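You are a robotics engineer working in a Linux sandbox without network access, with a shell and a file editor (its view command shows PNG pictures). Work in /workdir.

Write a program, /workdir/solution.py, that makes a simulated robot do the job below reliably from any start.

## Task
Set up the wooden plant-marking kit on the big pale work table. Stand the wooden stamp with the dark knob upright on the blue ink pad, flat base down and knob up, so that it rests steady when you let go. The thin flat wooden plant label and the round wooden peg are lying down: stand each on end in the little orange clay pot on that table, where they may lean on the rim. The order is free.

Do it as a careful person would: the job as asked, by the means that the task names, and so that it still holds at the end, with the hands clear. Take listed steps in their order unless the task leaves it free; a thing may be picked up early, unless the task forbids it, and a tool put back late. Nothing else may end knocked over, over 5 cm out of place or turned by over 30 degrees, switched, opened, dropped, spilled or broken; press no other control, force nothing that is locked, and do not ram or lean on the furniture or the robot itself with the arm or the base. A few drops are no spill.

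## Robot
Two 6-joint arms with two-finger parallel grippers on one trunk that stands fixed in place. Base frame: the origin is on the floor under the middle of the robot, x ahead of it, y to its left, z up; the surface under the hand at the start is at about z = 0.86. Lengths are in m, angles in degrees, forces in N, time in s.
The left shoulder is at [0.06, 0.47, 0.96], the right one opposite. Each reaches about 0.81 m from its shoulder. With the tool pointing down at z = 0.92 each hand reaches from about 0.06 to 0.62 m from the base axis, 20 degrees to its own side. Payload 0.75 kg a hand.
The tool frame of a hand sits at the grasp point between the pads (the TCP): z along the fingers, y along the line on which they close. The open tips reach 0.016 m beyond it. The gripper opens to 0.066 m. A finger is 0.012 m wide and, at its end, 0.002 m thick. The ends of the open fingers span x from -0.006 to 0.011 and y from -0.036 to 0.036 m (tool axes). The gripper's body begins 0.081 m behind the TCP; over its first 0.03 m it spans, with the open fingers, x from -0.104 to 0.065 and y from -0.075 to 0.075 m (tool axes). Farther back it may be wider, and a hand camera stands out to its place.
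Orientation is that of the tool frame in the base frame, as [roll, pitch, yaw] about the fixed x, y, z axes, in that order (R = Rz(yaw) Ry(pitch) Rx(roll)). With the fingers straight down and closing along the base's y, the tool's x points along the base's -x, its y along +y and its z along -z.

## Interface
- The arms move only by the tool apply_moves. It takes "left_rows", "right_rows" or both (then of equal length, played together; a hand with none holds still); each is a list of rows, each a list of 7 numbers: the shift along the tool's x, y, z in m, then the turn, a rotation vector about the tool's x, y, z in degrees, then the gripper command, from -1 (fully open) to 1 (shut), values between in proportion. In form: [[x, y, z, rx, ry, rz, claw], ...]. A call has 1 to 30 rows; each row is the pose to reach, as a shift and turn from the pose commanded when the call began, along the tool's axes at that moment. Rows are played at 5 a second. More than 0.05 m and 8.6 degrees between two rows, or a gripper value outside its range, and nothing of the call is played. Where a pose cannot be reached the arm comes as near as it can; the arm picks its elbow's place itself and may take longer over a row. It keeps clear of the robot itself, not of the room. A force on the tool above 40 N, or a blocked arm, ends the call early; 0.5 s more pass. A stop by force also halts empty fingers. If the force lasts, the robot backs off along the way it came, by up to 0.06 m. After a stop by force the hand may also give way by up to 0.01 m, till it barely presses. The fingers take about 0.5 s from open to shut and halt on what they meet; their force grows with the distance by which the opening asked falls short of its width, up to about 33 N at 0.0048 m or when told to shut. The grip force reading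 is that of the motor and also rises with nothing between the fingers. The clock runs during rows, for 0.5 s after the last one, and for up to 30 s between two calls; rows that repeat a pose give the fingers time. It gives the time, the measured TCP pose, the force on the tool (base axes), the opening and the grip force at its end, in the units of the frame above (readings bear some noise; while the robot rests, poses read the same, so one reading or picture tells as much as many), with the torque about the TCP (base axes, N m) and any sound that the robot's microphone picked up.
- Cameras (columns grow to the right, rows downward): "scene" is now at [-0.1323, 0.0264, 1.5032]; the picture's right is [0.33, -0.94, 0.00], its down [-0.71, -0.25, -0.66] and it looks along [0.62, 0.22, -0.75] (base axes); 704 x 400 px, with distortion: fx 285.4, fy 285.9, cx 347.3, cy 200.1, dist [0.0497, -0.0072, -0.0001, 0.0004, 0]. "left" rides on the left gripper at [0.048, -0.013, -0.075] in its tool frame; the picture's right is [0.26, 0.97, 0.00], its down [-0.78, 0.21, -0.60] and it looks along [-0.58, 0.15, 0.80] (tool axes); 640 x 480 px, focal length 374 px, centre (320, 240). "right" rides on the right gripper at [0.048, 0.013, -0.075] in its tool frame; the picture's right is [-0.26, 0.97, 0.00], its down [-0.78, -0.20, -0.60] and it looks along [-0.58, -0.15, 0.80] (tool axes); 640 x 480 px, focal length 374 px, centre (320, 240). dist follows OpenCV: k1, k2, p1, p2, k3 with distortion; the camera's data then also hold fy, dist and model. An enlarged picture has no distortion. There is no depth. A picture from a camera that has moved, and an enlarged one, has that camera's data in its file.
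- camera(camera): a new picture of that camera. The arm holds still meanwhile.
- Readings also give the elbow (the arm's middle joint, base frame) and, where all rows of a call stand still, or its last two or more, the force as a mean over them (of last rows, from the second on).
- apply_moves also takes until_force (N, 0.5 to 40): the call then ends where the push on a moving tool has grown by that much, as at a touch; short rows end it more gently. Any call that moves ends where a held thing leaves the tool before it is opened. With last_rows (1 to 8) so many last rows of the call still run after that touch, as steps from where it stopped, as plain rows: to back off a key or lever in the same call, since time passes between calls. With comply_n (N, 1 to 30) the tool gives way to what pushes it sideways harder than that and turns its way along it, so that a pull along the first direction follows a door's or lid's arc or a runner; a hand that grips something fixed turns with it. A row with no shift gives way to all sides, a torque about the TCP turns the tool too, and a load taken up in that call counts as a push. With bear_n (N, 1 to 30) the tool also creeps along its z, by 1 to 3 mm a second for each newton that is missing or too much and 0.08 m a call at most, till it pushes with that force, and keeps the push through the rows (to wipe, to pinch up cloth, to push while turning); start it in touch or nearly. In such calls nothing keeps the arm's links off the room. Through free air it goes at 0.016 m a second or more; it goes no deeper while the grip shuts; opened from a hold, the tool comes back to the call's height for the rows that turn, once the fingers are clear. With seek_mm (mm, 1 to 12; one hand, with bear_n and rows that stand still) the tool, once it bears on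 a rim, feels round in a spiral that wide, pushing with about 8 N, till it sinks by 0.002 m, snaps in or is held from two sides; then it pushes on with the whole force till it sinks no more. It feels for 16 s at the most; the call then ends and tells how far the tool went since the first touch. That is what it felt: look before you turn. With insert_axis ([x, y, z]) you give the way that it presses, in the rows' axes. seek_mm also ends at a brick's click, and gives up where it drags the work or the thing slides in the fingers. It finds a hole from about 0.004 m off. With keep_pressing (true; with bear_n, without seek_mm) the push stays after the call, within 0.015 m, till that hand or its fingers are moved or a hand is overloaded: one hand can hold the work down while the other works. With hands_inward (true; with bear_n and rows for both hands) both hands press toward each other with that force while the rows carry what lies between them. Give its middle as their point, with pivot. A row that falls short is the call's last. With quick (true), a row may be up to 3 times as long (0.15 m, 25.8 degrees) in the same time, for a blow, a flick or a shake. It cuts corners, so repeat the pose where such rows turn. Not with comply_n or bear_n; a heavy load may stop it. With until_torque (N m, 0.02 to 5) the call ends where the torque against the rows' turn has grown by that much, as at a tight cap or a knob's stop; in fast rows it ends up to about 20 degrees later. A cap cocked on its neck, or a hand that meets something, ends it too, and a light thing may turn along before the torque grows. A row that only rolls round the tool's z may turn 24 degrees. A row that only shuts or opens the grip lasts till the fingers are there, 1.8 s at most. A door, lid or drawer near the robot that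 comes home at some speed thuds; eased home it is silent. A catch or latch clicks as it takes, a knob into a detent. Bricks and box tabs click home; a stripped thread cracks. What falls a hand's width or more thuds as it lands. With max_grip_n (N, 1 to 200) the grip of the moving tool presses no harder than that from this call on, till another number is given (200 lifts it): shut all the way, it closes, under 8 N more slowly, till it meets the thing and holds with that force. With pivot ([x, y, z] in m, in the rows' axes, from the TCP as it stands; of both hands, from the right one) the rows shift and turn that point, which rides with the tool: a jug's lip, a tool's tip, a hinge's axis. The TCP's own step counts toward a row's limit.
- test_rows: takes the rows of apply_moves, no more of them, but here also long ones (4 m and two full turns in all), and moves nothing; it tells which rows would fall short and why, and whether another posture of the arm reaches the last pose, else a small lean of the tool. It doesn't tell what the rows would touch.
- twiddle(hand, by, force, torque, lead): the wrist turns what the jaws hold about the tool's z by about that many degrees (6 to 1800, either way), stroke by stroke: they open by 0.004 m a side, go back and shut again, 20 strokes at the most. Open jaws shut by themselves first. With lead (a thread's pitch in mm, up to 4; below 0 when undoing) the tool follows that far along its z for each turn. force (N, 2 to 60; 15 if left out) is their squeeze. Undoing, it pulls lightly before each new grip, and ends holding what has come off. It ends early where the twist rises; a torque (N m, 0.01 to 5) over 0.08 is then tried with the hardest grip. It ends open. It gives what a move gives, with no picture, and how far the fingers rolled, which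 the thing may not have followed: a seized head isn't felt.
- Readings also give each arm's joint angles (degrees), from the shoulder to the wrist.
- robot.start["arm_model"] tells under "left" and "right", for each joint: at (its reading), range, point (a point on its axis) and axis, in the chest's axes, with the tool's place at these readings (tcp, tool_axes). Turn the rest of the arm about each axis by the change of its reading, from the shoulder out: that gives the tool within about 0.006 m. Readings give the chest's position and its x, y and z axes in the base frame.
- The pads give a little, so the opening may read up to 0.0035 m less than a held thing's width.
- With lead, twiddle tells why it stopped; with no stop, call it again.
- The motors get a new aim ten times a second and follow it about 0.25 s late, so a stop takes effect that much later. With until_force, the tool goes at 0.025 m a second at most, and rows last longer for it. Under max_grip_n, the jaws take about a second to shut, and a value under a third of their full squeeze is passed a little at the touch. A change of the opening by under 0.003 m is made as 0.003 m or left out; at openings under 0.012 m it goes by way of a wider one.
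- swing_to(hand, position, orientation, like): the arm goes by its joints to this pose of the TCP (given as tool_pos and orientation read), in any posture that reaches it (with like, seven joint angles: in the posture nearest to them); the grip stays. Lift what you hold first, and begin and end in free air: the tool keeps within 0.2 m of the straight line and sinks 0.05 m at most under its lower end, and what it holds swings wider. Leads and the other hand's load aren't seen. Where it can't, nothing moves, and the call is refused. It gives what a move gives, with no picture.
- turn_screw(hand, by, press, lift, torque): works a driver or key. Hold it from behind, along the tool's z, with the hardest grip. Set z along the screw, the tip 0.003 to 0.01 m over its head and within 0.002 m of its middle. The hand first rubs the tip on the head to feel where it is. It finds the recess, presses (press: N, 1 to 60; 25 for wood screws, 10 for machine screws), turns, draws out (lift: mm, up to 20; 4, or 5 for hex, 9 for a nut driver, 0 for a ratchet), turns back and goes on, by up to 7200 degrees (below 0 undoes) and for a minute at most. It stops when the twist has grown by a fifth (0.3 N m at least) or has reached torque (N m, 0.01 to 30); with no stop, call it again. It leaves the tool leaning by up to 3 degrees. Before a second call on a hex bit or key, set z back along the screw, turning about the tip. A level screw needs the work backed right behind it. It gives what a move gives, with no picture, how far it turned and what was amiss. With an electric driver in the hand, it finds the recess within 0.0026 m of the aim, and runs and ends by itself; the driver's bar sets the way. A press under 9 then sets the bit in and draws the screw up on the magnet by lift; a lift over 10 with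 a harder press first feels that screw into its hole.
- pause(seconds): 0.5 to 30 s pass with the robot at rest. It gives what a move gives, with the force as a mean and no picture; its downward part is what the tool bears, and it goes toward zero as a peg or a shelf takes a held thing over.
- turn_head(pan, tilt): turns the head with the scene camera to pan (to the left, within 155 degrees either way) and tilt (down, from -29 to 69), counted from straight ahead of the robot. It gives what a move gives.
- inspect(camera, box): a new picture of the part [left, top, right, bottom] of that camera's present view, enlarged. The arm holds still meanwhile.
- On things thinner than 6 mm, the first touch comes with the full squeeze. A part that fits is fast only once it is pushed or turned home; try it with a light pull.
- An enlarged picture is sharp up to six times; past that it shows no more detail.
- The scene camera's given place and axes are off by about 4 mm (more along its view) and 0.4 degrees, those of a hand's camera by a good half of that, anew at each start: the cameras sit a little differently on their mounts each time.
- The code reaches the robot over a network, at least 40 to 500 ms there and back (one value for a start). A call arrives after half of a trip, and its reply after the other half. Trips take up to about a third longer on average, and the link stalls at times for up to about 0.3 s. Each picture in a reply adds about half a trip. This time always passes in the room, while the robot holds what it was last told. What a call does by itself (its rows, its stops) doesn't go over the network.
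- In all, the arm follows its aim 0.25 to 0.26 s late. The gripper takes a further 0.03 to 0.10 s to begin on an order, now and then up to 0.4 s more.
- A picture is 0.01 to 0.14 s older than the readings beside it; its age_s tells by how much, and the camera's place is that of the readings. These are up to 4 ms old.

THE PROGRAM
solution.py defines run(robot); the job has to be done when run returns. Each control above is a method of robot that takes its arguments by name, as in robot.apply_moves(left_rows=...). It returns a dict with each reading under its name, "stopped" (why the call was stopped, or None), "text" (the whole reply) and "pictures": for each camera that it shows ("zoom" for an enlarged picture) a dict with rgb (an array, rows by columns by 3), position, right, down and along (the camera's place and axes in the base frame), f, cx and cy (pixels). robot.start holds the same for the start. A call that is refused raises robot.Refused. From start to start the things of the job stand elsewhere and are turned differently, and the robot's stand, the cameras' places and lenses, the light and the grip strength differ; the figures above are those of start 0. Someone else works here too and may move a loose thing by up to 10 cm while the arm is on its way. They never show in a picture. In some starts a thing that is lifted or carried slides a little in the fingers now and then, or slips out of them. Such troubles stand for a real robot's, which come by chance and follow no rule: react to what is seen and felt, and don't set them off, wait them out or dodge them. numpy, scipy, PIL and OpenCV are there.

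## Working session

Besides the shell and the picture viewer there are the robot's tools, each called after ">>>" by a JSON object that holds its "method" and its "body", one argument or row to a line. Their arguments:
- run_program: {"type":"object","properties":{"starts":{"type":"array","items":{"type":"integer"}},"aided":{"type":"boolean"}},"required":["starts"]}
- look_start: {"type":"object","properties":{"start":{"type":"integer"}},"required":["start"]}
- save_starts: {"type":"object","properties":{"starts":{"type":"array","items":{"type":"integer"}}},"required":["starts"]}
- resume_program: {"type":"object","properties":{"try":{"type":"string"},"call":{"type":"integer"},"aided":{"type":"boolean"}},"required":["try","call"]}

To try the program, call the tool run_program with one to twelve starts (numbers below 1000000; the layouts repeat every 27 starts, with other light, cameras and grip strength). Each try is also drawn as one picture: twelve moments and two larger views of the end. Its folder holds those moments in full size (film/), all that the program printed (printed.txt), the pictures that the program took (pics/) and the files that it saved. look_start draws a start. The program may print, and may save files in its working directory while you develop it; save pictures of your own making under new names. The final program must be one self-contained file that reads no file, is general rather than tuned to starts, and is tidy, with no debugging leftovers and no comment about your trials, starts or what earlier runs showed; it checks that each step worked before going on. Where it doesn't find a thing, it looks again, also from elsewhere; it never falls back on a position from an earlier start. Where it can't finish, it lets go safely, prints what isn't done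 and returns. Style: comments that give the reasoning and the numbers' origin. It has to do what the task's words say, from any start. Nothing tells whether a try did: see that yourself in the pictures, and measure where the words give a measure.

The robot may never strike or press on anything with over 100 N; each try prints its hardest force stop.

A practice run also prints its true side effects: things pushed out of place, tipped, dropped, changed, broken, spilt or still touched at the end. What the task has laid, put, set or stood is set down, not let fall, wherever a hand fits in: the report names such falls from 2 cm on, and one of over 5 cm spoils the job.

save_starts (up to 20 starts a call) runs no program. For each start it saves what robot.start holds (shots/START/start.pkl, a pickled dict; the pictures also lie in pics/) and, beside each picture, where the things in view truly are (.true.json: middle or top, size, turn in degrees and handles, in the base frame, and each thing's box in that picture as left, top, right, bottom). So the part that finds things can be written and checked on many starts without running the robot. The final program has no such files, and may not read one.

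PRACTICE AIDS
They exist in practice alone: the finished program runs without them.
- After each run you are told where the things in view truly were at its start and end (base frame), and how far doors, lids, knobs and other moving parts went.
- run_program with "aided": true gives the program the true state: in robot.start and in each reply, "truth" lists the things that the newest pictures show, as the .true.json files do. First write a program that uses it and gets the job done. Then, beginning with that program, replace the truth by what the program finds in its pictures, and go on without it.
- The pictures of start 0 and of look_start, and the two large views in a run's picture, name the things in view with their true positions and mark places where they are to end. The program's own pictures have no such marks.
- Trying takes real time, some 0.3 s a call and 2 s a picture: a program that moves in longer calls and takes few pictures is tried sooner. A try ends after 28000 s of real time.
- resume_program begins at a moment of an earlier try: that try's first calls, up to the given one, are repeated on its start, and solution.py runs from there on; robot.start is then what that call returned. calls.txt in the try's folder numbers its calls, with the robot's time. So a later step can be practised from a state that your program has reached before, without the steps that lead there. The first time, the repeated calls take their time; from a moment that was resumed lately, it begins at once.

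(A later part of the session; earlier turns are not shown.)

```bash
cd /workdir && cat src/d_see.py
```

```text
# ---------------------------------------------------------------------------------- seeing

# The stretch of table that the arms can reach, as (x, y) corners, and a map's cell on it.
AREA_LOW, AREA_HIGH, CELL = np.array([0.17, -0.62]), np.array([0.80, 0.68]), 0.002
AREA_X, AREA_Y = np.meshgrid(*(np.arange(a, b, CELL) for a, b in zip(AREA_LOW, AREA_HIGH)),
                             indexing="ij")
FOUND = 0.45  # least contrast of a thing against its surroundings; a clear view gives 0.7 to 1

Match = namedtuple("Match", "contrast seen offset")


def area_points(height):
    return np.stack([AREA_X, AREA_Y, np.full_like(AREA_X, TABLE + height)], -1)


def disc(radius):
    return cv2.getStructuringElement(cv2.MORPH_ELLIPSE, (2 * int(radius) + 1,) * 2)


def fill_hull(mask, pixels, value=1):
    hull = cv2.convexHull(np.clip(pixels, -3000, 3000).astype(np.float32))
    cv2.fillConvexPoly(mask, np.round(hull * 8).astype(np.int32), value, shift=3)


def is_in(stick, pot):
    """Whether the stick's lower end is inside the pot."""
    low = min(stick.at(0), stick.at(HEIGHT[stick.kind]), key=lambda end: end[Z])
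    return norm((low - pot.at(0))[:2]) < POT_MOUTH_RADIUS and low[Z] < TABLE + HEIGHT["pot"]


def lying(kind, point, heading):
    """A stick flat on the table with its middle over the point."""
    half_thickness = {"peg": 0.007, "label": 0.002}[kind]
    return Thing(kind, shift(*point[:2], TABLE + half_thickness) @ turn(Z, heading) @ turn(Y, 90)
                 @ shift(z=-HEIGHT[kind] / 2))


def merit(find):
    """Ranks pairs of a thing and its match: clear and wholly in view is best."""
    thing, match = find
    fallen = thing.kind == "stamp" and not thing.standing  # unlikely, and it fits many outlines
    return match.contrast * np.sqrt(match.seen) - 0.08 * fallen


class Picture:
    """A picture with its camera, sorted into the colours of the kit."""

    def __init__(self, shot, correction=np.eye(4)):
        self.camera = correction @ camera_pose(shot)
        self.focal = np.array([shot["f"], shot.get("fy", shot["f"])])
        self.centre = np.array([shot["cx"], shot["cy"]]) - 0.5
        self.bend = (0, 0) if shot.get("dist") is None else shot["dist"][:2]
        self.size = np.array(shot["rgb"].shape[1::-1])
        self.sort_colours(shot["rgb"])

    def sort_colours(self, rgb):
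        """Colours are log ratios to green, less those of the table top: that takes out the
        light, the camera's cast and the shadows. Each ramp runs from about the table's value
        to the thing's own, so that its outline lies near one half."""
        red, light, blue = np.moveaxis(np.log(cv2.GaussianBlur(np.float32(rgb), (0, 0), 1) + 4), -1, 0)
        red, blue = red - light, blue - light
        pixels = self.project(area_points(0)[:-50:2, ::2])
        u, v = np.int32(pixels[self.shows(pixels)]).T
        if len(u) < 100:
            u, v = grid(np.arange(0, self.size[0], 8), np.arange(0, self.size[1], 8))
        table = np.abs(light[v, u] - np.percentile(light[v, u], 80)) < 0.3
        unclipped = table & (rgb[v, u, 0] <= max(248, np.percentile(rgb[v, u, 0][table], 5)))
        red = red - np.median(red[v, u][unclipped])
        blue = blue - np.median(blue[v, u][table])
        self.light = light = light - np.median(light[v, u][table])
        self.colours = {
            "blue": ramp(blue, 0.05, 0.55),
            "clay": ramp(red, 0.1, 0.42) * ramp(blue, 0.12, 0.02),
            "wood": ramp(red - blue, 0.06, 0.28) * ramp(red, 0.42, 0.28) * ramp(light, -1.3, -0.9),
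            "varnish": ramp(red - blue, 0.06, 0.18) * ramp(red, 0.42, 0.28) * ramp(light, -1.3, -0.9),
            "pale": ramp(blue, -0.02, -0.09) * ramp(red, 0.32, 0.18),
            "knob": (ramp(light, -0.35, -0.75) * ramp(red, 0.0, 0.1) * ramp(red, 0.55, 0.4)
                     * ramp(blue, -0.22, -0.12) * ramp(blue, 0.35, 0.2)),
            "green": ramp(red, -0.15, -0.33) * ramp(blue, 0.4, 0.25) * ramp(light, -0.3, -0.6),
            "red": ramp(red, 0.2, 0.45) * ramp(blue, -0.05, 0.08),
            "table": ramp(np.abs(light), 0.5, 0.3),
        }
        # The arms are dark grey and reach in from the picture's edge; what they hide is unknown.
        grey = (np.abs(red + 0.08) < 0.15) & (blue < 0.4) & ((light < -1) | (blue > 0.12) & (light < -0.3))
        blobs = number_blobs(cv2.dilate(cv2.morphologyEx(np.uint8(grey), cv2.MORPH_OPEN, disc(3)), disc(4)))[0]
        at_edge = np.r_[blobs[0], blobs[-1], blobs[:, 0], blobs[:, -1]]
        self.free = np.uint8(~np.isin(blobs, at_edge[at_edge > 0]))
        self.free[[0, -1]] = self.free[:, [0, -1]] = 0

    def project(self, points):
        local = (points - place(self.camera)) @ self.camera[:3, :3]
        flat = local[..., :2] / np.maximum(local[..., 2:], 0.01)
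        square = np.minimum((flat ** 2).sum(-1, keepdims=True), 3)
        bent = flat * (1 + self.bend[0] * square + self.bend[1] * square ** 2)
        return np.where(local[..., 2:] > 0.01, bent * self.focal + self.centre, -1e4)

    def shows(self, pixels):
        return ((pixels > 0) & (pixels < self.size - 1)).all(-1)

    def depth(self, point):
        return (point - place(self.camera)) @ self.camera[:3, Z]

    def scale(self, point):
        """Pixels to a metre at that point."""
        return self.focal[0] / max(self.depth(point), 0.03)

    def along_ray(self, point, height):
        """The point at that height over the table which is seen at the same pixel."""
        eye = place(self.camera)
        return eye + (point - eye) * (TABLE + height - eye[Z]) / (point[Z] - eye[Z])

    def rates(self, points, pivot):
        """How the pixels of points move with each part of a twist about the pivot."""
        small = 1e-5
        moved = carry(np.array([twisted(small * unit, pivot) for unit in np.eye(6)]), points)
        return np.moveaxis(self.project(moved) - self.project(points), 0, -1) / small

    def visible(self, thing, others):
        """The pixels in which this thing would not be hidden by an arm or by the others."""
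        hidden = np.zeros_like(self.free)
        for other in others:
            holds_it = other.kind == "pot" and thing.kind in GOAL and is_in(thing, other)
            nearer = norm(other.middle - place(self.camera)) < norm(thing.middle - place(self.camera))
            nearer |= other.kind in STICKS and other.standing  # too close to the other to tell
            if other.kind == thing.kind or not (holds_it or nearer) or self.depth(other.middle) < 0.05:
                continue
            if other.kind == "pad" and thing.kind != "pot":
                continue  # too flat to hide anything, and the stamp may stand on it
            mask = np.zeros_like(hidden)
            for part in other.parts():
                fill_hull(mask, self.project(part.points))
            if holds_it:
                mouth = lathed("", (POT_MOUTH_RADIUS, HEIGHT["pot"])).points
                fill_hull(mask, self.project(carry(other.pose, mouth)), 0)
            hidden |= mask
        return np.float32(self.free & ~cv2.dilate(hidden, disc(2)))

    def match(self, thing, visible, reach=0):
        """How much more the thing's outline holds of its colours than a ring round it does,
        at the best offset within so many pixels, and what share of it is in view there."""
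        parts = sorted(thing.parts(), key=lambda part: norm(part.points.mean(0) - place(self.camera)))[::-1]
        outlines = [self.project(part.points) for part in parts]
        ring = int(np.clip(0.005 * self.scale(thing.middle), 3, 12))
        corners = np.clip(np.vstack(outlines), -200, self.size + 200)
        low = np.floor(corners.min(0)) - ring - 1
        size = np.int32(np.ceil(corners.max(0)) + ring + 2 - low)
        if (low + size < 0).any() or (low > self.size).any():
            return Match(0, 0, np.zeros(2))
        colours = sorted({part.colour for part in parts} - {None})
        stencil = np.zeros(size[::-1], np.uint8)
        for part, outline in zip(parts, outlines):
            fill_hull(stencil, outline - low, 1 + (colours + [None]).index(part.colour))

        def window(image):
            return cv2.getRectSubPix(image, tuple(size + 2 * reach), tuple(low + (size - 1) / 2))

        def total(image, mask):
            if reach:
                return cv2.matchTemplate(image, np.float32(mask), cv2.TM_CCORR)
            return image[mask].sum().reshape(1, 1)

        def mean(image, mask):  # the 8 pixels keep a mere sliver from counting
            return total(image * free, mask) / (total(free, mask) + 8)

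        free, maps = window(visible), [window(self.colours[colour]) for colour in colours]
        body = stencil > 0
        # A colour counts as far as its part is in view; the stamp's knob double, because its
        # varnished base may gleam like the table.
        patches = [stencil == k + 1 for k in range(len(colours))]
        weights = [(1 + (colour == "knob")) * ramp(total(free, patch) / (patch.sum() + 1), 0, 0.3) + 1e-3
                   for colour, patch in zip(colours, patches)]
        inside = np.average(list(map(mean, maps, patches)), 0, weights)
        around = mean(np.max(maps, 0), (cv2.dilate(np.uint8(body), disc(ring)) > 0) & ~body)
        seen = np.maximum(total(free, body), 0) / max(body.sum(), 1)
        contrast = (inside - around) * ramp(seen, 0.05, 0.3)
        v, u = np.unravel_index(contrast.argmax(), contrast.shape)
        return Match(contrast[v, u], seen[reach, reach], np.array([u, v]) - reach)

    def edges(self, thing, visible, reach):
        """Points on the thing's outline, their outward normals in the picture, and how far
        along those the outline is really found."""
        # The sticker matters only where it faces the camera, and has no outline of its own.
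        facing = (place(self.camera) - thing.middle) @ thing.pose[:3, Y] < -0.02
        parts = [part for part in thing.parts() if part.colour or facing]
        pixels = [self.project(part.points) for part in parts]
        hulls = [cv2.convexHull(np.float32(p), returnPoints=False)[:, 0] for p in pixels]
        sides = [np.roll(p[hull], -1, 0) - p[hull] for p, hull in zip(pixels, hulls)]
        outward = [side[:, ::-1] * [1, -1] / (norm(side)[:, None] + 1e-9) for side in sides]
        points, normals = [], []
        for k, part in enumerate(parts):
            run = np.r_[0, np.cumsum(norm(sides[k]))]
            stops = np.arange(2, min(run[-1], 3000), 4)
            corners = part.points[np.r_[hulls[k], hulls[k][0]]]
            found = np.column_stack([np.interp(stops, run, c) for c in corners.T])
            keep = self.shows(self.project(found)) & bool(part.colour)
            for j in set(range(len(parts))) - {k}:  # where parts overlap there is no outline
                beyond = ((self.project(found)[:, None] - pixels[j][hulls[j]]) * outward[j]).sum(-1)
                keep &= beyond.max(1, initial=-1) > 1
            points.append(found[keep])
            normals.append(outward[k][np.searchsorted(run, stops) - 1][keep])
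        points, normals = np.vstack(points), np.vstack(normals)
        steps = np.arange(-reach, reach + 0.1, 0.5)
        probes = (self.project(points)[:, None] + steps[:, None] * normals[:, None]).T[::-1]
        colour = np.max([map_coordinates(self.colours[c], probes, order=1)
                         for c in {part.colour for part in parts} - {None}], 0)
        # The outline is where the best unbroken stretch of the thing's colour ends.
        sums = np.cumsum(colour - 0.5, 0)
        end = (sums - np.minimum.accumulate(sums)).argmax(0)
        good = (end > 0) & (end < len(steps) - 1) & map_coordinates(visible, probes, order=0).all(0)
        return points[good], normals[good], steps[end[good]] + 0.25

    def align(self, things, plays, others, pivot, doubt, twist, reach):
        """The twist of the things about the pivot that lays their outlines on the picture.

        doubt is its covariance beforehand; plays tell how far each thing may be off by itself.
        Returns the twist, and the information and the pull that the picture gives for it.
        """
        masks = [self.visible(thing, others) for thing in things]
        information, pull = np.zeros((6, 6)), np.zeros(6)
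        for reach in np.geomspace(max(reach, 4), 4, 6):
            # The wider passes still count a little, in case a narrower one loses an edge.
            information, pull = information / 5, pull / 5
            for thing, play, mask in zip(things, plays, masks):
                thing = thing.moved(twisted(twist, pivot))
                points, normals, miss = self.edges(thing, mask, round(reach))
                rows = np.einsum("ni,nij->nj", normals, self.rates(points, pivot))
                # Neighbouring points err together, so each counts as good to 2.5 pixels only.
                weight = 1 / (1 + (3 * miss / reach) ** 2) / 2.5 ** 2
                # Blur makes an outline grow or shrink; that and the play are solved out.
                slack = np.c_[np.ones(len(miss)), normals * play * self.scale(thing.middle)]
                both = np.c_[slack, rows, miss + rows @ twist]
                sums = both.T @ (both * weight[:, None])
                sums = sums[3:, 3:] - sums[3:, :3] @ np.linalg.solve(sums[:3, :3] + np.eye(3), sums[:3, 3:])
                information, pull = information + sums[:6, :6], pull + sums[:6, 6]
            twist = doubt @ np.linalg.solve(np.eye(6) + information @ doubt, pull)
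        return twist, information, pull

    def slide(self, stick, visible):
        """How far a lying stick has to be moved along itself to end where its colour ends.
        Its outline tells that badly when one end is hidden."""
        length = HEIGHT[stick.kind]
        across, along = np.meshgrid(np.linspace(-0.008, 0.008, 7), np.arange(-0.1, length + 0.1, 0.001))
        probes = self.project(carry(stick.pose, np.stack([0 * along, across, along], -1))).T[::-1]
        in_view = map_coordinates(visible, probes, order=0).all(0)
        # In a hand's shadow the peg's ball turns as red as the clay.
        names = ("wood", "clay") if stick.kind == "peg" else ("pale",)
        colour = sum(map_coordinates(self.colours[name], probes, order=1) for name in names).clip(0, 1)
        along, colour = along[:, 0], np.sort(colour, 0)[-2]
        inside = in_view & (along > 0) & (along < length)
        if inside.sum() < 20:
            return 0.0
        # A hand's shadow has up to half of the stick's colour; the peg's neck leaves a gap.
        strong = colour > max(0.7 * np.percentile(colour[inside], 75), 0.35)
        runs = number_blobs(binary_closing(in_view & strong, np.ones(12)))[0]
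        if np.count_nonzero(runs[inside]) < 20:
            return 0.0
        longest = 1 + np.bincount(runs[inside])[1:].argmax()
        first, last = np.flatnonzero(runs == longest)[[0, -1]]
        most, least = along[first], along[last] - length
        ends = [most] * bool(in_view[first - 3]) + [least] * bool(in_view[last + 3])
        if least - most > 0.012 or (len(ends) == 2 and most - least > 0.012):
            return 0.0  # that stretch is not the stick's length, so it tells nothing
        slide = np.mean(ends) if ends else np.clip(0, least, most)
        here, there = (self.match(stick.moved(shift(*stick.pose[:3, Z] * by)), visible).contrast
                       for by in (0, slide))
        return slide if there > here - 0.01 else 0.0

    def refine(self, thing, others, reach, doubt=None, pivot=None):
        """The thing where this picture shows it within reach, and how well it matches there.
        Unless a covariance tells otherwise, it may only have slid and turned on the table."""
        on_table = doubt is None
        if on_table:
            doubt, pivot = np.diag([0, 0, 0.15, 0.02, 0.02, 0]) ** 2, thing.middle
        visible, scale = self.visible(thing, others), self.scale(thing.middle)
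        match = self.match(thing, visible, int(min(reach * scale, 100)))
        if match.contrast < FOUND / 2:
            return thing, match
        rows = self.rates(thing.middle[None], pivot)[0]
        twist = doubt @ rows.T @ np.linalg.solve(rows @ doubt @ rows.T + np.eye(2), match.offset)
        if on_table and thing.kind in STICKS:
            twist[3:] += thing.pose[:3, Z] * self.slide(thing.moved(twisted(twist, pivot)), visible)
        twist = self.align([thing], [0], others, pivot, doubt, twist, 0.007 * scale)[0]
        thing = thing.moved(twisted(twist, pivot))
        return thing, self.match(thing, visible)

    def best(self, guesses, others):
        """The guess that matches best, and its match."""
        visible = self.visible(guesses[0], others)
        return max(((guess, self.match(guess, visible)) for guess in guesses),
                   key=lambda pair: pair[1].contrast)

    def from_above(self, colour, height):
        """A colour as a map of the table, true to scale for what is at that height."""
        pixels = np.float32(self.project(area_points(height)))
        return cv2.remap(self.colours[colour] * self.free, pixels, None, cv2.INTER_LINEAR)

    def spots(self, colour, height, length, width, limits):
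        """Up to three places with x within the limits, as point and heading, where a patch of
        this colour and size stands out. With no width the patch is a disc."""
        view = self.from_above(colour, height)
        # The floor is as yellow as the wood; whatever is much wider than the patch is dropped.
        view = cv2.morphologyEx(view, cv2.MORPH_TOPHAT, disc((width or length) / CELL + 4))
        x, y = np.meshgrid(*[np.arange(-36, 37) * CELL] * 2, indexing="ij")
        headings = np.arange(0, 180, 7.5) if width else [0]
        answers = []
        for heading in headings:
            c, s = np.cos(np.radians(heading)), np.sin(np.radians(heading))
            out = np.maximum(np.abs(c * x + s * y) - length / 2, np.abs(c * y - s * x) - width / 2)
            out = out if width else np.hypot(x, y) - length / 2
            body, ring = out < 0, (out > 0.002) & (out < 0.009)
            answers.append(cv2.filter2D(view, -1, body / body.sum() - ring / ring.sum()))
        answer = np.max(answers, 0) * (AREA_X > limits[0]) * (AREA_X < limits[1])
        for _ in range(3):
            i, j = np.unravel_index(answer.argmax(), answer.shape)
            if answer[i, j] < 0.15:
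                return
            yield area_points(height)[i, j], headings[np.argmax([a[i, j] for a in answers])]
            answer[np.hypot(AREA_X - AREA_X[i, j], AREA_Y - AREA_Y[i, j]) < length / 2] = 0

    def search(self, kind, others, limits):
        """The places on the table where this kind of thing shows, each with its match."""
        colour, height, length, width = {
            "pad": ("blue", 0.013, 0.085, 0.056), "pot": ("clay", 0.068, 0.074, 0),
            "stamp": ("knob", 0.062, 0.028, 0), "peg": ("wood", 0.007, 0.1, 0.014),
            "label": ("pale", 0.003, 0.12, 0.018)}[kind]
        for point, heading in self.spots(colour, height, length, width, limits):
            if kind == "stamp":
                guesses = [self.best(way, others)[0] for way in self.stamp_guesses(point)]
            elif kind in STICKS:  # they are alike in colour, so both are tried on each spot
                guesses = [lying(stick, point, heading) for stick in STICKS]
            else:
                guesses = [Thing(kind, shift(*point[:2], TABLE) @ turn(Z, heading))]
            thing, match = max((self.refine(guess, others, 0.008) for guess in guesses), key=merit)
            # Any wooden edge looks somewhat like a stick, so a stick has to be clearer.
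            least = 0.6 if kind in STICKS else FOUND
            if thing.kind == kind and match.contrast > least and thing.middle[X] > limits[0]:
                yield self.onto_pad(thing, others), match

    def search_pot(self, kind, pot, others):
        """The best match for a stick that stands in the pot, upright or against the rim."""
        out, where, side = grid([0.004, 0.013], np.arange(0, 360, 60), np.arange(0, 360, 12))
        foot = out * np.exp(1j * np.radians(where))
        to_rim = 0.025 * np.exp(1j * np.radians(side)) - foot
        lean = np.degrees(np.arctan2(np.abs(to_rim), HEIGHT["pot"] - POT_FLOOR))
        feet = pot.pose @ shift(foot.real, foot.imag, POT_FLOOR)
        poses = np.concatenate([feet @ turn(Z, np.angle(to_rim, deg=True)) @ turn(Y, lean), feet[::30]])
        thing, _ = self.best([Thing(kind, pose) for pose in poses], others)
        rough = self.best([Thing(kind, thing.pose @ turn(Z, spin)) for spin in range(0, 180, 20)]
                          + [thing.reversed()], others)
        doubt = np.diag([0.05, 0.05, 0.05, 0.003, 0.003, 0.001]) ** 2
        return max(rough, self.refine(rough[0], others, 0.002, doubt, thing.at(0)), key=merit)

    def right_way_round(self, stick, others):
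        """The stick with its top end, the peg's ball or the label's writing, told from its foot."""
        ways = [stick, stick.reversed()]
        if stick.kind == "peg":
            # The neck behind the ball leaves a notch in each side of the outline.
            image = self.colours["wood"]
            y, z = grid([-0.0062, -0.0055, 0.0055, 0.0062], np.linspace(0.0838, 0.0868, 5))
        else:
            image = np.minimum(self.light - np.median(self.light), -0.25)  # dark ink
            y, z = grid(np.linspace(-0.005, 0.005, 8), np.linspace(0.065, 0.105, 40))
        marks = [self.project(carry(way.pose, np.c_[0 * y, y, z])) for way in ways]
        return ways[np.argmin([map_coordinates(image, m.T[::-1], order=1).mean() for m in marks])]

    def stamp_guesses(self, knob):
        """For each way that the stamp may stand or lie, its poses with the knob seen there."""
        spins = turn(Z, np.arange(0, 360, 15))
        # Fallen, it rests on the knob and on a long or a short side of its base.
        for height, way in ((0.06, np.eye(4)), (0.0138, turn(Y, 86) @ turn(Z, 90)),
                            (0.0138, turn(Y, 86) @ turn(Z, -90)), (0.0138, turn(Y, 106))):
            poses = shift(*self.along_ray(knob, height)) @ spins @ way @ shift(z=-0.06)
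            yield [Thing("stamp", pose) for pose in poses]

    def onto_pad(self, thing, others):
        """One view gives no height; but what would be inside the pad must be on top of it."""
        for pad in (other for other in others if other.kind == "pad" and thing.kind in GOAL):
            spots = cover(thing)[:, :3] * [1, 1, 0] + [0, 0, TABLE + 0.005]
            if (pad.solids()[0].distance(spots) < 0).mean() > 0.3:
                raised = self.along_ray(thing.middle, thing.middle[Z] - TABLE + HEIGHT["pad"])
                return self.refine(thing.moved(shift(*raised - thing.middle)), others, 0.002)[0]
        return thing
```

```bash
cd /workdir && cat src/e_job.py
```

```text
# --------------------------------------------------------------------------------- the job

ROUNDS = 16  # three are needed when nothing is moved and nothing slips
# The two mills at the back, as the head camera shows them: the colour of each one's base plate,
# and the height of the crank handle that sticks out 0.12 m before the plate's front edge.
MILLS = (("green", 0.965), ("red", 0.925))
# A stick that pokes out of the pot looks like one that lies half hidden behind it,
# so it is surely on the table only where this share of it is in view.
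WHOLE = 0.85


def same_place(a, b):
    """Whether two sightings agree within 3 mm, whichever way round the thing was taken."""
    axis = Z if a.kind in STICKS else X
    aligned = a.kind == "pot" or abs(a.pose[:3, axis] @ b.pose[:3, axis]) > np.cos(np.radians(5))
    return aligned and norm(a.middle - b.middle) < 0.003


class Job:
    def __init__(self, robot):
        self.robot = robot
        self.arms = [Arm(robot, "left"), Arm(robot, "right")]
        self.things = {}  # by kind, all that is known and not in a hand
        self.fixtures = []  # solids round the machines
        self.handles = []  # the mills' crank handles, which look like pegs
        self.front = self.back = None  # x of the table's edge, and of the nearest machines
        self.carried = set()  # kinds that have been in a hand, so may be in the pot
        self.tries = {(arm.side, kind): 0 for arm in self.arms for kind in GOAL}
        self.overview = None

    def others(self, *kinds):
        return [thing for kind, thing in self.things.items() if kind not in kinds]

    def solids(self, *kinds):
        """Everything to keep clear of, save the things of these kinds."""
        return self.fixtures + [solid for thing in self.others(*kinds) for solid in thing.solids()]

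    # The head camera.

    def enlarge(self, points, border):
        """An enlarged picture of the part of the view that holds these points."""
        pixels = self.overview.project(np.array(points))
        border = border * self.overview.scale(np.mean(points, 0))
        box = np.clip([pixels.min(0) - border, pixels.max(0) + border], 0, self.overview.size)
        reply = self.robot.inspect(camera="scene", box=[int(edge) for edge in box.ravel()])
        return Picture(reply["pictures"]["zoom"])

    def close_up(self, *things):
        return self.enlarge([thing.at(height) for thing in things
                             for height in (0, HEIGHT[thing.kind])], 0.06)

    def tiles(self):
        """The whole work area in two pictures that overlap by more than the label's length."""
        return [self.enlarge([(x, y, TABLE) for x in (AREA_LOW[X], AREA_HIGH[X]) for y in ys], 0.01)
                for ys in ((AREA_LOW[Y], 0.11), (-0.05, AREA_HIGH[Y]))]

    def find_bounds(self, tiles):
        """Find the table's front edge, and fence off the row of machines along its back."""
        def from_above(colour, height):
            return np.max([tile.from_above(colour, height) for tile in tiles], 0)

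        # The table's front face looks like a label, so nothing is looked for before the edge.
        bright = from_above("table", 0)[:, np.abs(AREA_Y[0]) < 0.4].mean(1) > 0.7
        self.front = AREA_X[bright.argmax(), 0]
        x, y = np.meshgrid(*[np.arange(-36, 37) * CELL] * 2, indexing="ij")
        # The front strip of a base plate, 0.11 m wide, with bare table before and beside it.
        plate = (x >= 0) & (x < 0.024) & (np.abs(y) < 0.055)
        bare = (x > -0.024) & (x < 0.024) & (np.abs(y) < 0.07) & ~plate
        fronts, fixtures, self.handles = [], [], []
        for colour, height in MILLS:
            answer = cv2.filter2D(from_above(colour, 0.006), -1, plate / plate.sum() - bare / bare.sum())
            if answer.max() < 0.25:
                raise Setback(f"the {colour} mill is not in sight")
            fronts.append(area_points(0).reshape(-1, 3)[answer.argmax()])
            # A plate may be half hidden, so its handle is then measured by itself.
            handle = Thing("handle", shift(*fronts[-1][:2] - [0.12, 0], height) @ turn(Y, 90))
            doubt = np.diag([0, 0, 0, 0.01, 0.02, 0]) ** 2
            found, match = self.close_up(handle).refine(handle, [], 0.035, doubt, handle.middle)
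            radius, handle = (0.017, found) if match.contrast > FOUND else (0.03, handle)
            self.handles.append(handle)
            fixtures.append(Solid(handle.pose, (-radius, -radius, -0.005), (radius, radius, 0.12), True))
        # Wheel and cranks hang 0.032 m before the plates; further right, a press stands 0.06 m out.
        # All are taken 5 mm larger than they are: better to brush the kit than a machine.
        self.back, right = np.mean(fronts, 0)[X] - 0.037, fronts[0][Y] - 0.2
        self.fixtures = fixtures + [Solid(shift(), (self.back, right, TABLE + 0.045), (2, 2, 2)),
                                    Solid(shift(), (self.back + 0.03, right, 0), (2, 2, 2)),
                                    Solid(shift(), (self.back - 0.03, -2, 0), (2, right, 2))]

    def search(self, kind, pictures, least_seen=0):
        """The best find of a thing on the table in any of the pictures, or None."""
        others, limits = self.others(kind) + self.handles, (self.front, self.back + 0.025)
        finds = [find for picture in pictures for find in picture.search(kind, others, limits)]
        return max((find for find in finds if find[1].seen >= least_seen), key=merit, default=None)

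    def find(self, kind, tiles, least_seen=0):
        """Look for one thing on the table, then measure it in a close-up. None if not found."""
        find, known = self.search(kind, tiles, least_seen), self.things.get(kind)
        if find is None:
            return None
        if known and kind not in self.carried and same_place(find[0], known):
            return known
        picture = self.close_up(find[0])
        thing = (self.search(kind, [picture], least_seen) or find)[0]
        return picture.right_way_round(thing, self.others()) if kind in STICKS else thing

    def find_in_pot(self, kinds, picture=None):
        """Find these sticks in the pot, the clearest first, since it may hide the other."""
        while kinds := [kind for kind in kinds if kind not in self.things]:
            picture = picture or self.close_up(Thing("label", self.things["pot"].pose))
            thing, match = max((picture.search_pot(kind, self.things["pot"], self.others())
                                for kind in kinds), key=lambda find: find[1].contrast)
            if match.contrast < FOUND * 0.8:
                return
            self.things[thing.kind] = thing

    def survey(self):
        """Find all five things anew, with a hand camera where the head camera fails."""
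        tiles = self.tiles()
        if not self.fixtures:
            self.find_bounds(tiles)
        last = dict(self.things)
        for kind in KIT:
            self.things[kind] = self.find(kind, tiles, WHOLE * (kind in STICKS))
            if self.things[kind] is None:
                del self.things[kind]
        if "pot" in self.things:
            self.find_in_pot([kind for kind in STICKS if kind in self.carried
                              and (kind not in last or last[kind].middle[Z] > TABLE + 0.03)])
        for kind in (kind for kind in KIT if kind not in self.things):
            glimpse = self.find(kind, tiles)
            if glimpse and kind not in self.carried:
                self.things[kind] = glimpse
            else:
                self.scout(kind, glimpse or last.get(kind))

    # The hand cameras.

    def look(self, arm, target=None):
        """Match the arm to the known things that its camera shows.

        Returns the picture and the kinds that were seen in their places. The target counts
        most, so that what error remains lies elsewhere.
        """
        shot = self.robot.camera(camera=arm.side)["pictures"][arm.side]
        picture = Picture(shot, arm.pose @ np.linalg.inv(arm.read_pose))
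        others = self.others() + ([arm.held.moved(arm.pose)] if arm.held else [])
        rows, pivot = arm.sensitivity(arm.joints), place(arm.pose)
        doubt = rows @ arm.doubt @ rows.T
        sights = []
        for thing in sorted(self.others(), key=lambda thing: thing.kind != target):
            if picture.depth(thing.middle) < 0.05 or (thing.kind in STICKS and thing.standing):
                continue  # behind the camera, or in the pot, where its pose is known but roughly
            rates = picture.rates(thing.middle[None], pivot)[0]
            spread = np.sqrt(np.linalg.eigvalsh(rates @ doubt @ rates.T).max())
            match = picture.match(thing, picture.visible(thing, others), int(min(3 * spread + 6, 100)))
            if match.contrast > FOUND * 0.8:
                noise = 3 + picture.scale(thing.middle) * (0.002 + 0.02 * (1 - match.seen))
                sights.append((thing, rates / noise, match.offset / noise))
        # One error of the hand has to explain all offsets; a moved thing will not fit in.
        for count in range(len(sights), 0, -1):
            for chosen in combinations(sights, count):
                things, rates, offsets = zip(*chosen)
                rates, offsets = np.vstack(rates), np.concatenate(offsets)
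                weighed = np.linalg.solve(rates @ doubt @ rates.T + np.eye(2 * count), offsets)
                if offsets @ weighed > 10 + 4 * count:
                    continue
                plays = [0.0005 if thing.kind == target else 0.0015 for thing in things]
                reach = 0.007 * max(picture.scale(thing.middle) for thing in things)
                twist, information, pull = picture.align(
                    things, plays, others, pivot, doubt, doubt @ rates.T @ weighed, reach)
                motion = twisted(twist, pivot)
                if all(picture.match(thing.moved(motion), picture.visible(thing, others)).contrast
                       > FOUND * 0.8 for thing in things):
                    # The things seem to have moved by the opposite of the hand's error.
                    noise = np.linalg.inv(information + np.eye(6) * 1e-3)
                    believed = arm.pose
                    arm.learn(rows, -noise @ pull, noise)
                    picture.camera = arm.pose @ np.linalg.inv(believed) @ picture.camera
                    return picture, {thing.kind for thing in things}
        return picture, set()

    def viewpoint(self, arm, point, near):
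        """Joints, close to the given ones, for a view of the point and of many known things."""
        rng = np.random.default_rng(sum(self.tries.values()))
        heading, tilt, roll, back = rng.uniform([0, 0, -180, 0.13], [360, 45, 180, 0.2], (6000, 4)).T
        # That puts the point a little above the gap between the fingertips in the picture.
        poses = shift(*point) @ pointing(heading, tilt) @ turn(Z, roll) @ shift(0.2 * back, 0, -back)
        cost = np.abs(arm.joints_for(poses) - near).max(-1) / 40
        marks = np.array([point] + [thing.middle for thing in self.others()])
        camera = poses @ arm.mount
        local = carry(np.linalg.inv(camera), marks)
        framed = (np.abs(local[..., :2]) < local[..., 2:] * [0.7, 0.5]).all(-1)
        finger = FINGER_BALLS + [0, OPEN / 2, 0, 0.003]
        fingers = np.vstack([finger, finger * [1, -1, 1, 1]])
        framed &= in_view(place(camera), marks, carry(poses, fingers[:, :3]), fingers[:, 3])
        cost += np.where(framed[:, 0], -0.6 * framed.sum(-1), np.inf)
        # Before its first look the hand may be a good centimetre off, so it keeps well away.
        lower = [(poses, OPEN), (shift(0.015, 0, -0.03) @ poses, OPEN)]
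        cost = rate(arm, lower, self.solids(), cost + 4)
        if not np.isfinite(cost.min()):
            raise Setback(f"the {arm.side} hand gets no view of the place")
        return arm.joints_for(poses[cost.argmin()])

    def scout(self, kind, last):
        """Search with a hand camera: where the thing last was, behind the pot, and all over."""
        points = [last.middle] if last else []
        if "pot" in self.things:
            points.append(self.overview.along_ray(self.things["pot"].at(HEIGHT["pot"]), 0))
        points += [np.array([x, y, TABLE]) for y in (0.35, 0.1, -0.1, -0.35) for x in (0.32, 0.52)]
        for point in points:
            arm = self.arms[int(point[Y] < 0)]
            self.park([other for other in self.arms if other is not arm])
            self.travel(arm, self.viewpoint(arm, point, arm.joints))
            picture = self.look(arm)[0]
            if find := self.search(kind, [picture], WHOLE):
                self.things[kind] = find[0]
            elif kind in STICKS and kind in self.carried and "pot" in self.things:
                self.find_in_pot([kind], picture)
            if kind in self.things:
                break
        self.park(self.arms)

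    # Moving things.

    def travel(self, arm, joints, more_solids=()):
        arm.follow(plan_route(arm, joints, self.solids() + list(more_solids)))

    def park(self, arms, more_solids=()):
        """Take these arms out to the sides, open, where they hide nothing from the head camera."""
        for arm in arms:
            joints = arm.joints_for(shift(0.25, -0.55 * arm.sign, 1.16) @ pointing(0, 0))
            if np.abs(joints - arm.joints).max() > 10:
                self.travel(arm, joints, more_solids)
            if arm.claw > -1:
                arm.grip(OPEN)

    def in_place(self, thing, picture, arm):
        """Whether the head camera shows the thing where it was. None if it is hidden."""
        others = self.others() + ([arm.held.moved(arm.pose)] if arm.held else [])
        found, match = picture.refine(thing, others, 0.01)
        if match.contrast > FOUND:
            return bool(norm(found.middle - thing.middle) < 0.006)
        return False if match.seen > 0.4 else None

    def confirm(self, arm, kind):
        """See that the thing is still there, and return how far the grasp has to follow it."""
        thing = self.things[kind]
        picture, seen = self.look(arm, kind)
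        slide = picture.slide(thing, picture.visible(thing, self.others())) if kind in STICKS else 0
        if kind in seen and abs(slide) < 0.025:
            # Under 6 mm is more likely the slant of the view than a misplaced end.
            motion = shift(*thing.pose[:3, Z] * slide * (abs(slide) > 0.006))
            self.things[kind] = thing.moved(motion)
            return motion
        if self.in_place(thing, self.close_up(thing), arm):
            return shift()
        raise Setback(f"the {kind} is not where it was")

    def pick(self, arm, kind, grasp):
        thing = self.things[kind]
        self.travel(arm, self.viewpoint(arm, thing.middle, arm.joints_for(shift(z=HOVER) @ grasp)))
        grasp = self.confirm(arm, kind) @ grasp
        self.travel(arm, arm.joints_for(shift(z=HOVER) @ grasp))
        arm.grip(APPROACH[kind])
        grasp = self.confirm(arm, kind) @ grasp
        arm.settle(shift(z=0.02) @ grasp, 0.003)
        grasp = self.confirm(arm, kind) @ grasp
        if thing.standing:
            arm.settle(grasp)
        else:
            # The label is but 4 mm thick, so the fingertips feel for the table first.
            arm.settle(arm.above(grasp, 0.014))
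            if arm.lower(grasp, 0.012):
                too_high = place(arm.pose)[Z] - place(grasp)[Z]
                if abs(too_high) < 0.007:  # more is no error of the arm: the tips met something else
                    arm.learn(arm.sensitivity(arm.joints)[5:], [-too_high], np.eye(1) * 0.001 ** 2)
            else:  # this end juts out over an edge
                arm.settle(shift(z=-0.004) @ grasp)
        arm.grip(0)
        arm.held = in_hand(self.things.pop(kind), arm.pose)
        arm.rested = arm.held.moved(arm.pose)
        self.carried.add(kind)
        self.check_hold(arm)
        arm.line(shift(z=HOVER) @ grasp, 0.008)
        self.check_hold(arm)

    def check_hold(self, arm):
        """The opening reads the thing's width, less up to 3.5 mm that the pads give."""
        kind = arm.held.kind
        if not WIDTH[kind] - 0.008 < arm.opening < WIDTH[kind] + 0.005:
            if arm.opening < 0.001:  # even the label held by its faces reads more
                arm.held = None
            raise Setback(f"the {kind} is not properly in the fingers")

    def see_hold(self, arm, picture):
        """The held thing in the tool frame as the picture shows it, or None if it is too hidden.
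        It may have slid in the fingers or swivelled about them."""
        tool = arm.pose
        axes = np.kron(np.eye(2), tool[:3, :3])
        doubt = axes @ np.diag([0.025, 0.1, 0.025, 0.005, 0.003, 0.005]) ** 2 @ axes.T
        swivels = np.arange(-75, 76, 15)
        finds = [picture.refine(arm.held.moved(tool @ turn(Y, swivel)), self.others(), 0.012,
                                doubt, place(tool)) for swivel in swivels]
        # A swivel is rare, so it has to fit better, and the wider the more.
        scores = np.array([match.contrast for _, match in finds]) - 0.04 * np.sqrt(np.abs(swivels) / 5)
        thing, match = finds[scores.argmax()]
        clear = scores.max() > FOUND and match.seen > 0.35
        return thing.moved(np.linalg.inv(tool)) if clear else None

    def site(self, kind, side_costs=np.zeros(len(SIDES))):
        return Site(self.things[GOAL[kind]], self.solids(kind, GOAL[kind]),
                    place(self.overview.camera), side_costs)

    def deliver(self, arm, side_costs):
        """Carry the held thing to its base and set it down."""
        kind, just_seen = arm.held.kind, False
        for _ in range(7):
            base = self.things[GOAL[kind]]
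            cost, tool = plan_goal(arm, self.site(kind, side_costs))
            if cost > TOO_TIGHT:
                break
            self.travel(arm, arm.joints_for(lead_in(kind, shift(z=LAST) @ tool, CARRY_IN[kind])))
            self.check_hold(arm)
            planned = arm.held.moved(tool)
            seen_by_hand = base.kind in self.look(arm, base.kind)[1]
            picture = self.close_up(base, arm.held.moved(arm.pose))
            in_place = self.in_place(base, picture, arm)
            held = self.see_hold(arm, picture)
            arm.held = held or arm.held
            all_seen = held and (in_place or seen_by_hand)
            if in_place is not False and (all_seen or just_seen):
                now = arm.held.moved(tool)
                if norm(now.at(0) - planned.at(0)) > 0.015 or abs(now.lean - planned.lean) > 4:
                    continue  # it sits so differently in the fingers that the plan is void
                if self.set_down(arm, shift(*planned.at(0) - now.at(0)) @ tool):
                    return
            self.look_from_aside(arm, base)
            just_seen = True
        raise Setback(f"the {kind} cannot be brought to the {GOAL[kind]}")

    def look_from_aside(self, arm, base):
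        """Take the held thing to where the head camera sees both it and all round its base,
        and measure them anew."""
        x, y, spin = grid(*[np.arange(-0.24, 0.25, 0.04)] * 2, np.arange(-75, 76, 25))
        here, eye = place(arm.pose), place(self.overview.camera)
        poses = shift(x, y, 0.03) @ shift(*here) @ turn(Z, spin) @ shift(*-here) @ arm.pose
        joints = arm.joints_for(poses)
        # The base may have been moved by 0.1 m, so all that lies so far round it should show.
        around = carry(base.pose, lathed("", (0.13, 0), (0.06, 0.03), (0.03, 0.07)).points)
        cost = 10 * (~in_view(eye, around, *arm.balls(joints, arm.opening, arm.held))).mean(-1)
        cost += 10 * (~in_view(eye, carry(poses, cover(arm.held)[:, :3]),
                               *arm.balls(joints, arm.opening))).mean(-1)
        cost += 4 * np.hypot(x, y) + np.abs(spin) / 100
        # Over the bare table it shows best, and would land well if it slipped out.
        cost += 10 * ramp(np.abs(place(poses)[:, X] - (self.front + self.back) / 2 + 0.03), 0.1, 0.2)
        cost = rate(arm, [(poses, arm.opening)], self.solids(), cost)
        self.travel(arm, joints[cost.argmin()])
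        self.check_hold(arm)
        found = self.find(base.kind, self.tiles(), 0.75)
        if found is None:
            raise Setback(f"the {base.kind} is not in sight")
        potted = {kind: self.things.pop(kind).moved(shift(*found.middle - base.middle))
                  for kind in STICKS if base.kind == "pot" and self.is_done(kind)}
        self.things[base.kind] = found
        self.find_in_pot(potted)
        self.things = potted | self.things
        arm.held = self.see_hold(arm, self.close_up(arm.held.moved(arm.pose))) or arm.held

    def set_down(self, arm, tool):
        """Lower the held thing and let go, unless at the last moment its base has gone or
        it has swung aside, as a stick does that meets the rim."""
        kind, over = arm.held.kind, arm.above(tool, LAST)
        arm.settle(lead_in(kind, over, CARRY_IN[kind]), 0.003)
        arm.settle(over, 0.0025)
        self.check_hold(arm)
        base = self.things[GOAL[kind]]
        picture = self.close_up(base, arm.held.moved(arm.pose))
        swung = (self.see_hold(arm, picture) or arm.held).moved(arm.pose).lean > 30
        if swung or self.in_place(base, picture, arm) is False:
            arm.line(lead_in(kind, over, CARRY_IN[kind]))
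            return False
        # The stamp must stand before it is let go. A stick needs no push, which would only
        # swivel it: it stops at the pot's floor as reckoned, or sooner if it touches.
        arm.lower(tool, 0.008 if kind == "stamp" else 0.004)
        self.let_go(arm)
        return True

    def let_go(self, arm):
        thing, arm.held = arm.held.moved(arm.pose), None
        arm.grip(RELEASE[thing.kind])
        arm.line(arm.pose @ shift(z=-HOVER), 0.008)
        self.things[thing.kind] = thing
        if thing.kind in STICKS and thing.standing:
            # It has toppled to the rim, on a side that is not known yet: give it a wide berth.
            reach = Solid(self.things["pot"].pose, (-0.05, -0.05, 0), (0.05, 0.05, 0.125), True)
            self.park([arm], [reach])

    def free_spot(self, arm):
        """The tool pose that puts the held thing on the table as it rested before, on a free
        spot and so turned that it can be taken to its base from there."""
        rested = arm.rested
        x, y, spin = grid(np.arange(self.front + 0.06, self.back - 0.1, 0.03),
                          np.arange(-0.44, 0.45, 0.04), np.arange(0, 360, 30))
        ends = (shift(x, y, TABLE - rested.lowest) @ turn(Z, spin)
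                @ shift(*rested.middle * [-1, -1, 0]) @ rested.pose)
        tools, balls = ends @ np.linalg.inv(arm.held.pose), cover(Thing(rested.kind, np.eye(4)))
        off_table = Solid(shift(), (-2, -2, 0), (self.front, 2, 2))
        gap = gaps(self.solids() + [off_table], carry(ends, balls[:, :3]), balls[:, 3]).min(-1)
        cost = crowding(gap - 0.02) + np.abs(arm.joints_for(tools) - arm.joints).max(-1) / 100
        cost = rate(arm, [(shift(z=HOVER) @ tools, OPEN), (tools, OPEN)], self.solids(), cost)
        if np.isinf(cost.min()):
            raise Setback(f"there is no free spot for the {rested.kind}")
        choices = [np.where(spin == one, cost, np.inf).argmin() for one in set(spin[cost < np.inf])]
        onward = [min(self.plan(Thing(rested.kind, ends[k]), self.site(rested.kind)).cost, 50)
                  if GOAL[rested.kind] in self.things else 0 for k in choices]
        return tools[choices[np.argmin(cost[choices] + onward)]]

    def put_down(self, arm):
        """Put the held thing on the table, or leave it where it is if it was not lifted yet."""
        if norm(arm.held.moved(arm.pose).middle - arm.rested.middle) > 0.01:
            tool = self.free_spot(arm)
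            self.travel(arm, arm.joints_for(shift(z=HOVER) @ tool))
            arm.settle(arm.above(tool, 0.014), 0.003)
            arm.lower(tool, 0.012)
        self.let_go(arm)

    def free(self, arm):
        """After a setback: put down what the hand holds, or lift it out from among the things."""
        if arm.held and arm.opening > 0.001:
            self.put_down(arm)
        elif place(arm.pose)[Z] < TABLE + 0.06:
            arm.line(shift(z=HOVER) @ arm.pose)
        arm.held = None

    def give_up(self, arm):
        """With no better place to be had, set the held thing on whatever is under it."""
        thing = arm.held.moved(arm.pose)
        with suppress(Setback, self.robot.Refused):
            arm.lower(shift(z=TABLE - thing.lowest) @ arm.pose, 0.012)
        with suppress(Setback, self.robot.Refused):
            self.let_go(arm)
            self.park([arm])

    def plans(self, thing, site):
        return [plan_transfer(arm, thing, site, self.tries[arm.side, thing.kind])
                for arm in self.arms]

    def plan(self, thing, site):
        return min(self.plans(thing, site), key=lambda plan: plan.cost)

    def transfer(self, kind):
        site = self.site(kind)
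        if kind == "peg" and "label" in self.things and not self.is_done("label"):
            # The label is harder to bring in, so the peg leaves it the best side of the pot.
            site = self.site(kind, sides_taken(self.plans(self.things["label"], self.site("label"))))
        cost, arm, grasp, direct, _ = self.plan(self.things[kind], site)
        self.tries[arm.side, kind] += 1
        if np.isinf(cost):
            raise Setback(f"neither hand can take the {kind}")
        self.pick(arm, kind, grasp)
        if direct:
            self.deliver(arm, site.side_costs)
        else:
            self.put_down(arm)

    def is_done(self, kind):
        thing, base = self.things.get(kind), self.things.get(GOAL[kind])
        if thing is None or base is None:
            return False
        if kind in STICKS:
            return is_in(thing, base) and thing.standing
        # Upright at the height of the felt, with its middle 10 mm or more inside the felt's edge.
        foot = place(np.linalg.inv(base.pose) @ thing.pose)
        spare = SHAPES["pad"][1].points.max(0) - np.abs(foot)
        return thing.lean < 10 and spare[:2].min() > 0.01 and foot[Z] > HEIGHT["pad"] / 2

    def work(self):
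        """Go on till all is seen to be done, and return what is not."""
        for round_number in range(ROUNDS + 1):
            try:
                for arm in self.arms:
                    self.free(arm)
                self.park(self.arms)
                if self.overview is None:
                    self.robot.turn_head(pan=0, tilt=45)  # takes in the whole work area
                    self.overview = Picture(self.robot.camera(camera="scene")["pictures"]["scene"])
                self.survey()
                # The peg goes in before the label: it is shorter, so leaves more room to work.
                left = [kind for kind in GOAL if not self.is_done(kind)
                        and kind in self.things and GOAL[kind] in self.things]
                if not left or round_number == ROUNDS:
                    break
                self.transfer(min(left, key=lambda kind: sum(
                    self.tries[arm.side, kind] for arm in self.arms) // 3))
            except (Setback, self.robot.Refused) as setback:
                print(f"Trying again: {setback}.")
        for arm in self.arms:
            if arm.held:
                self.give_up(arm)
        return [kind for kind in GOAL if not self.is_done(kind)]


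def run(robot):
    undone = Job(robot).work()
    for kind in undone:
        print(f"Not done: the {kind} is not seen standing at the {GOAL[kind]}.")
    if not undone:
        print("Done: the stamp stands on the pad, the peg and the label in the pot.")
```

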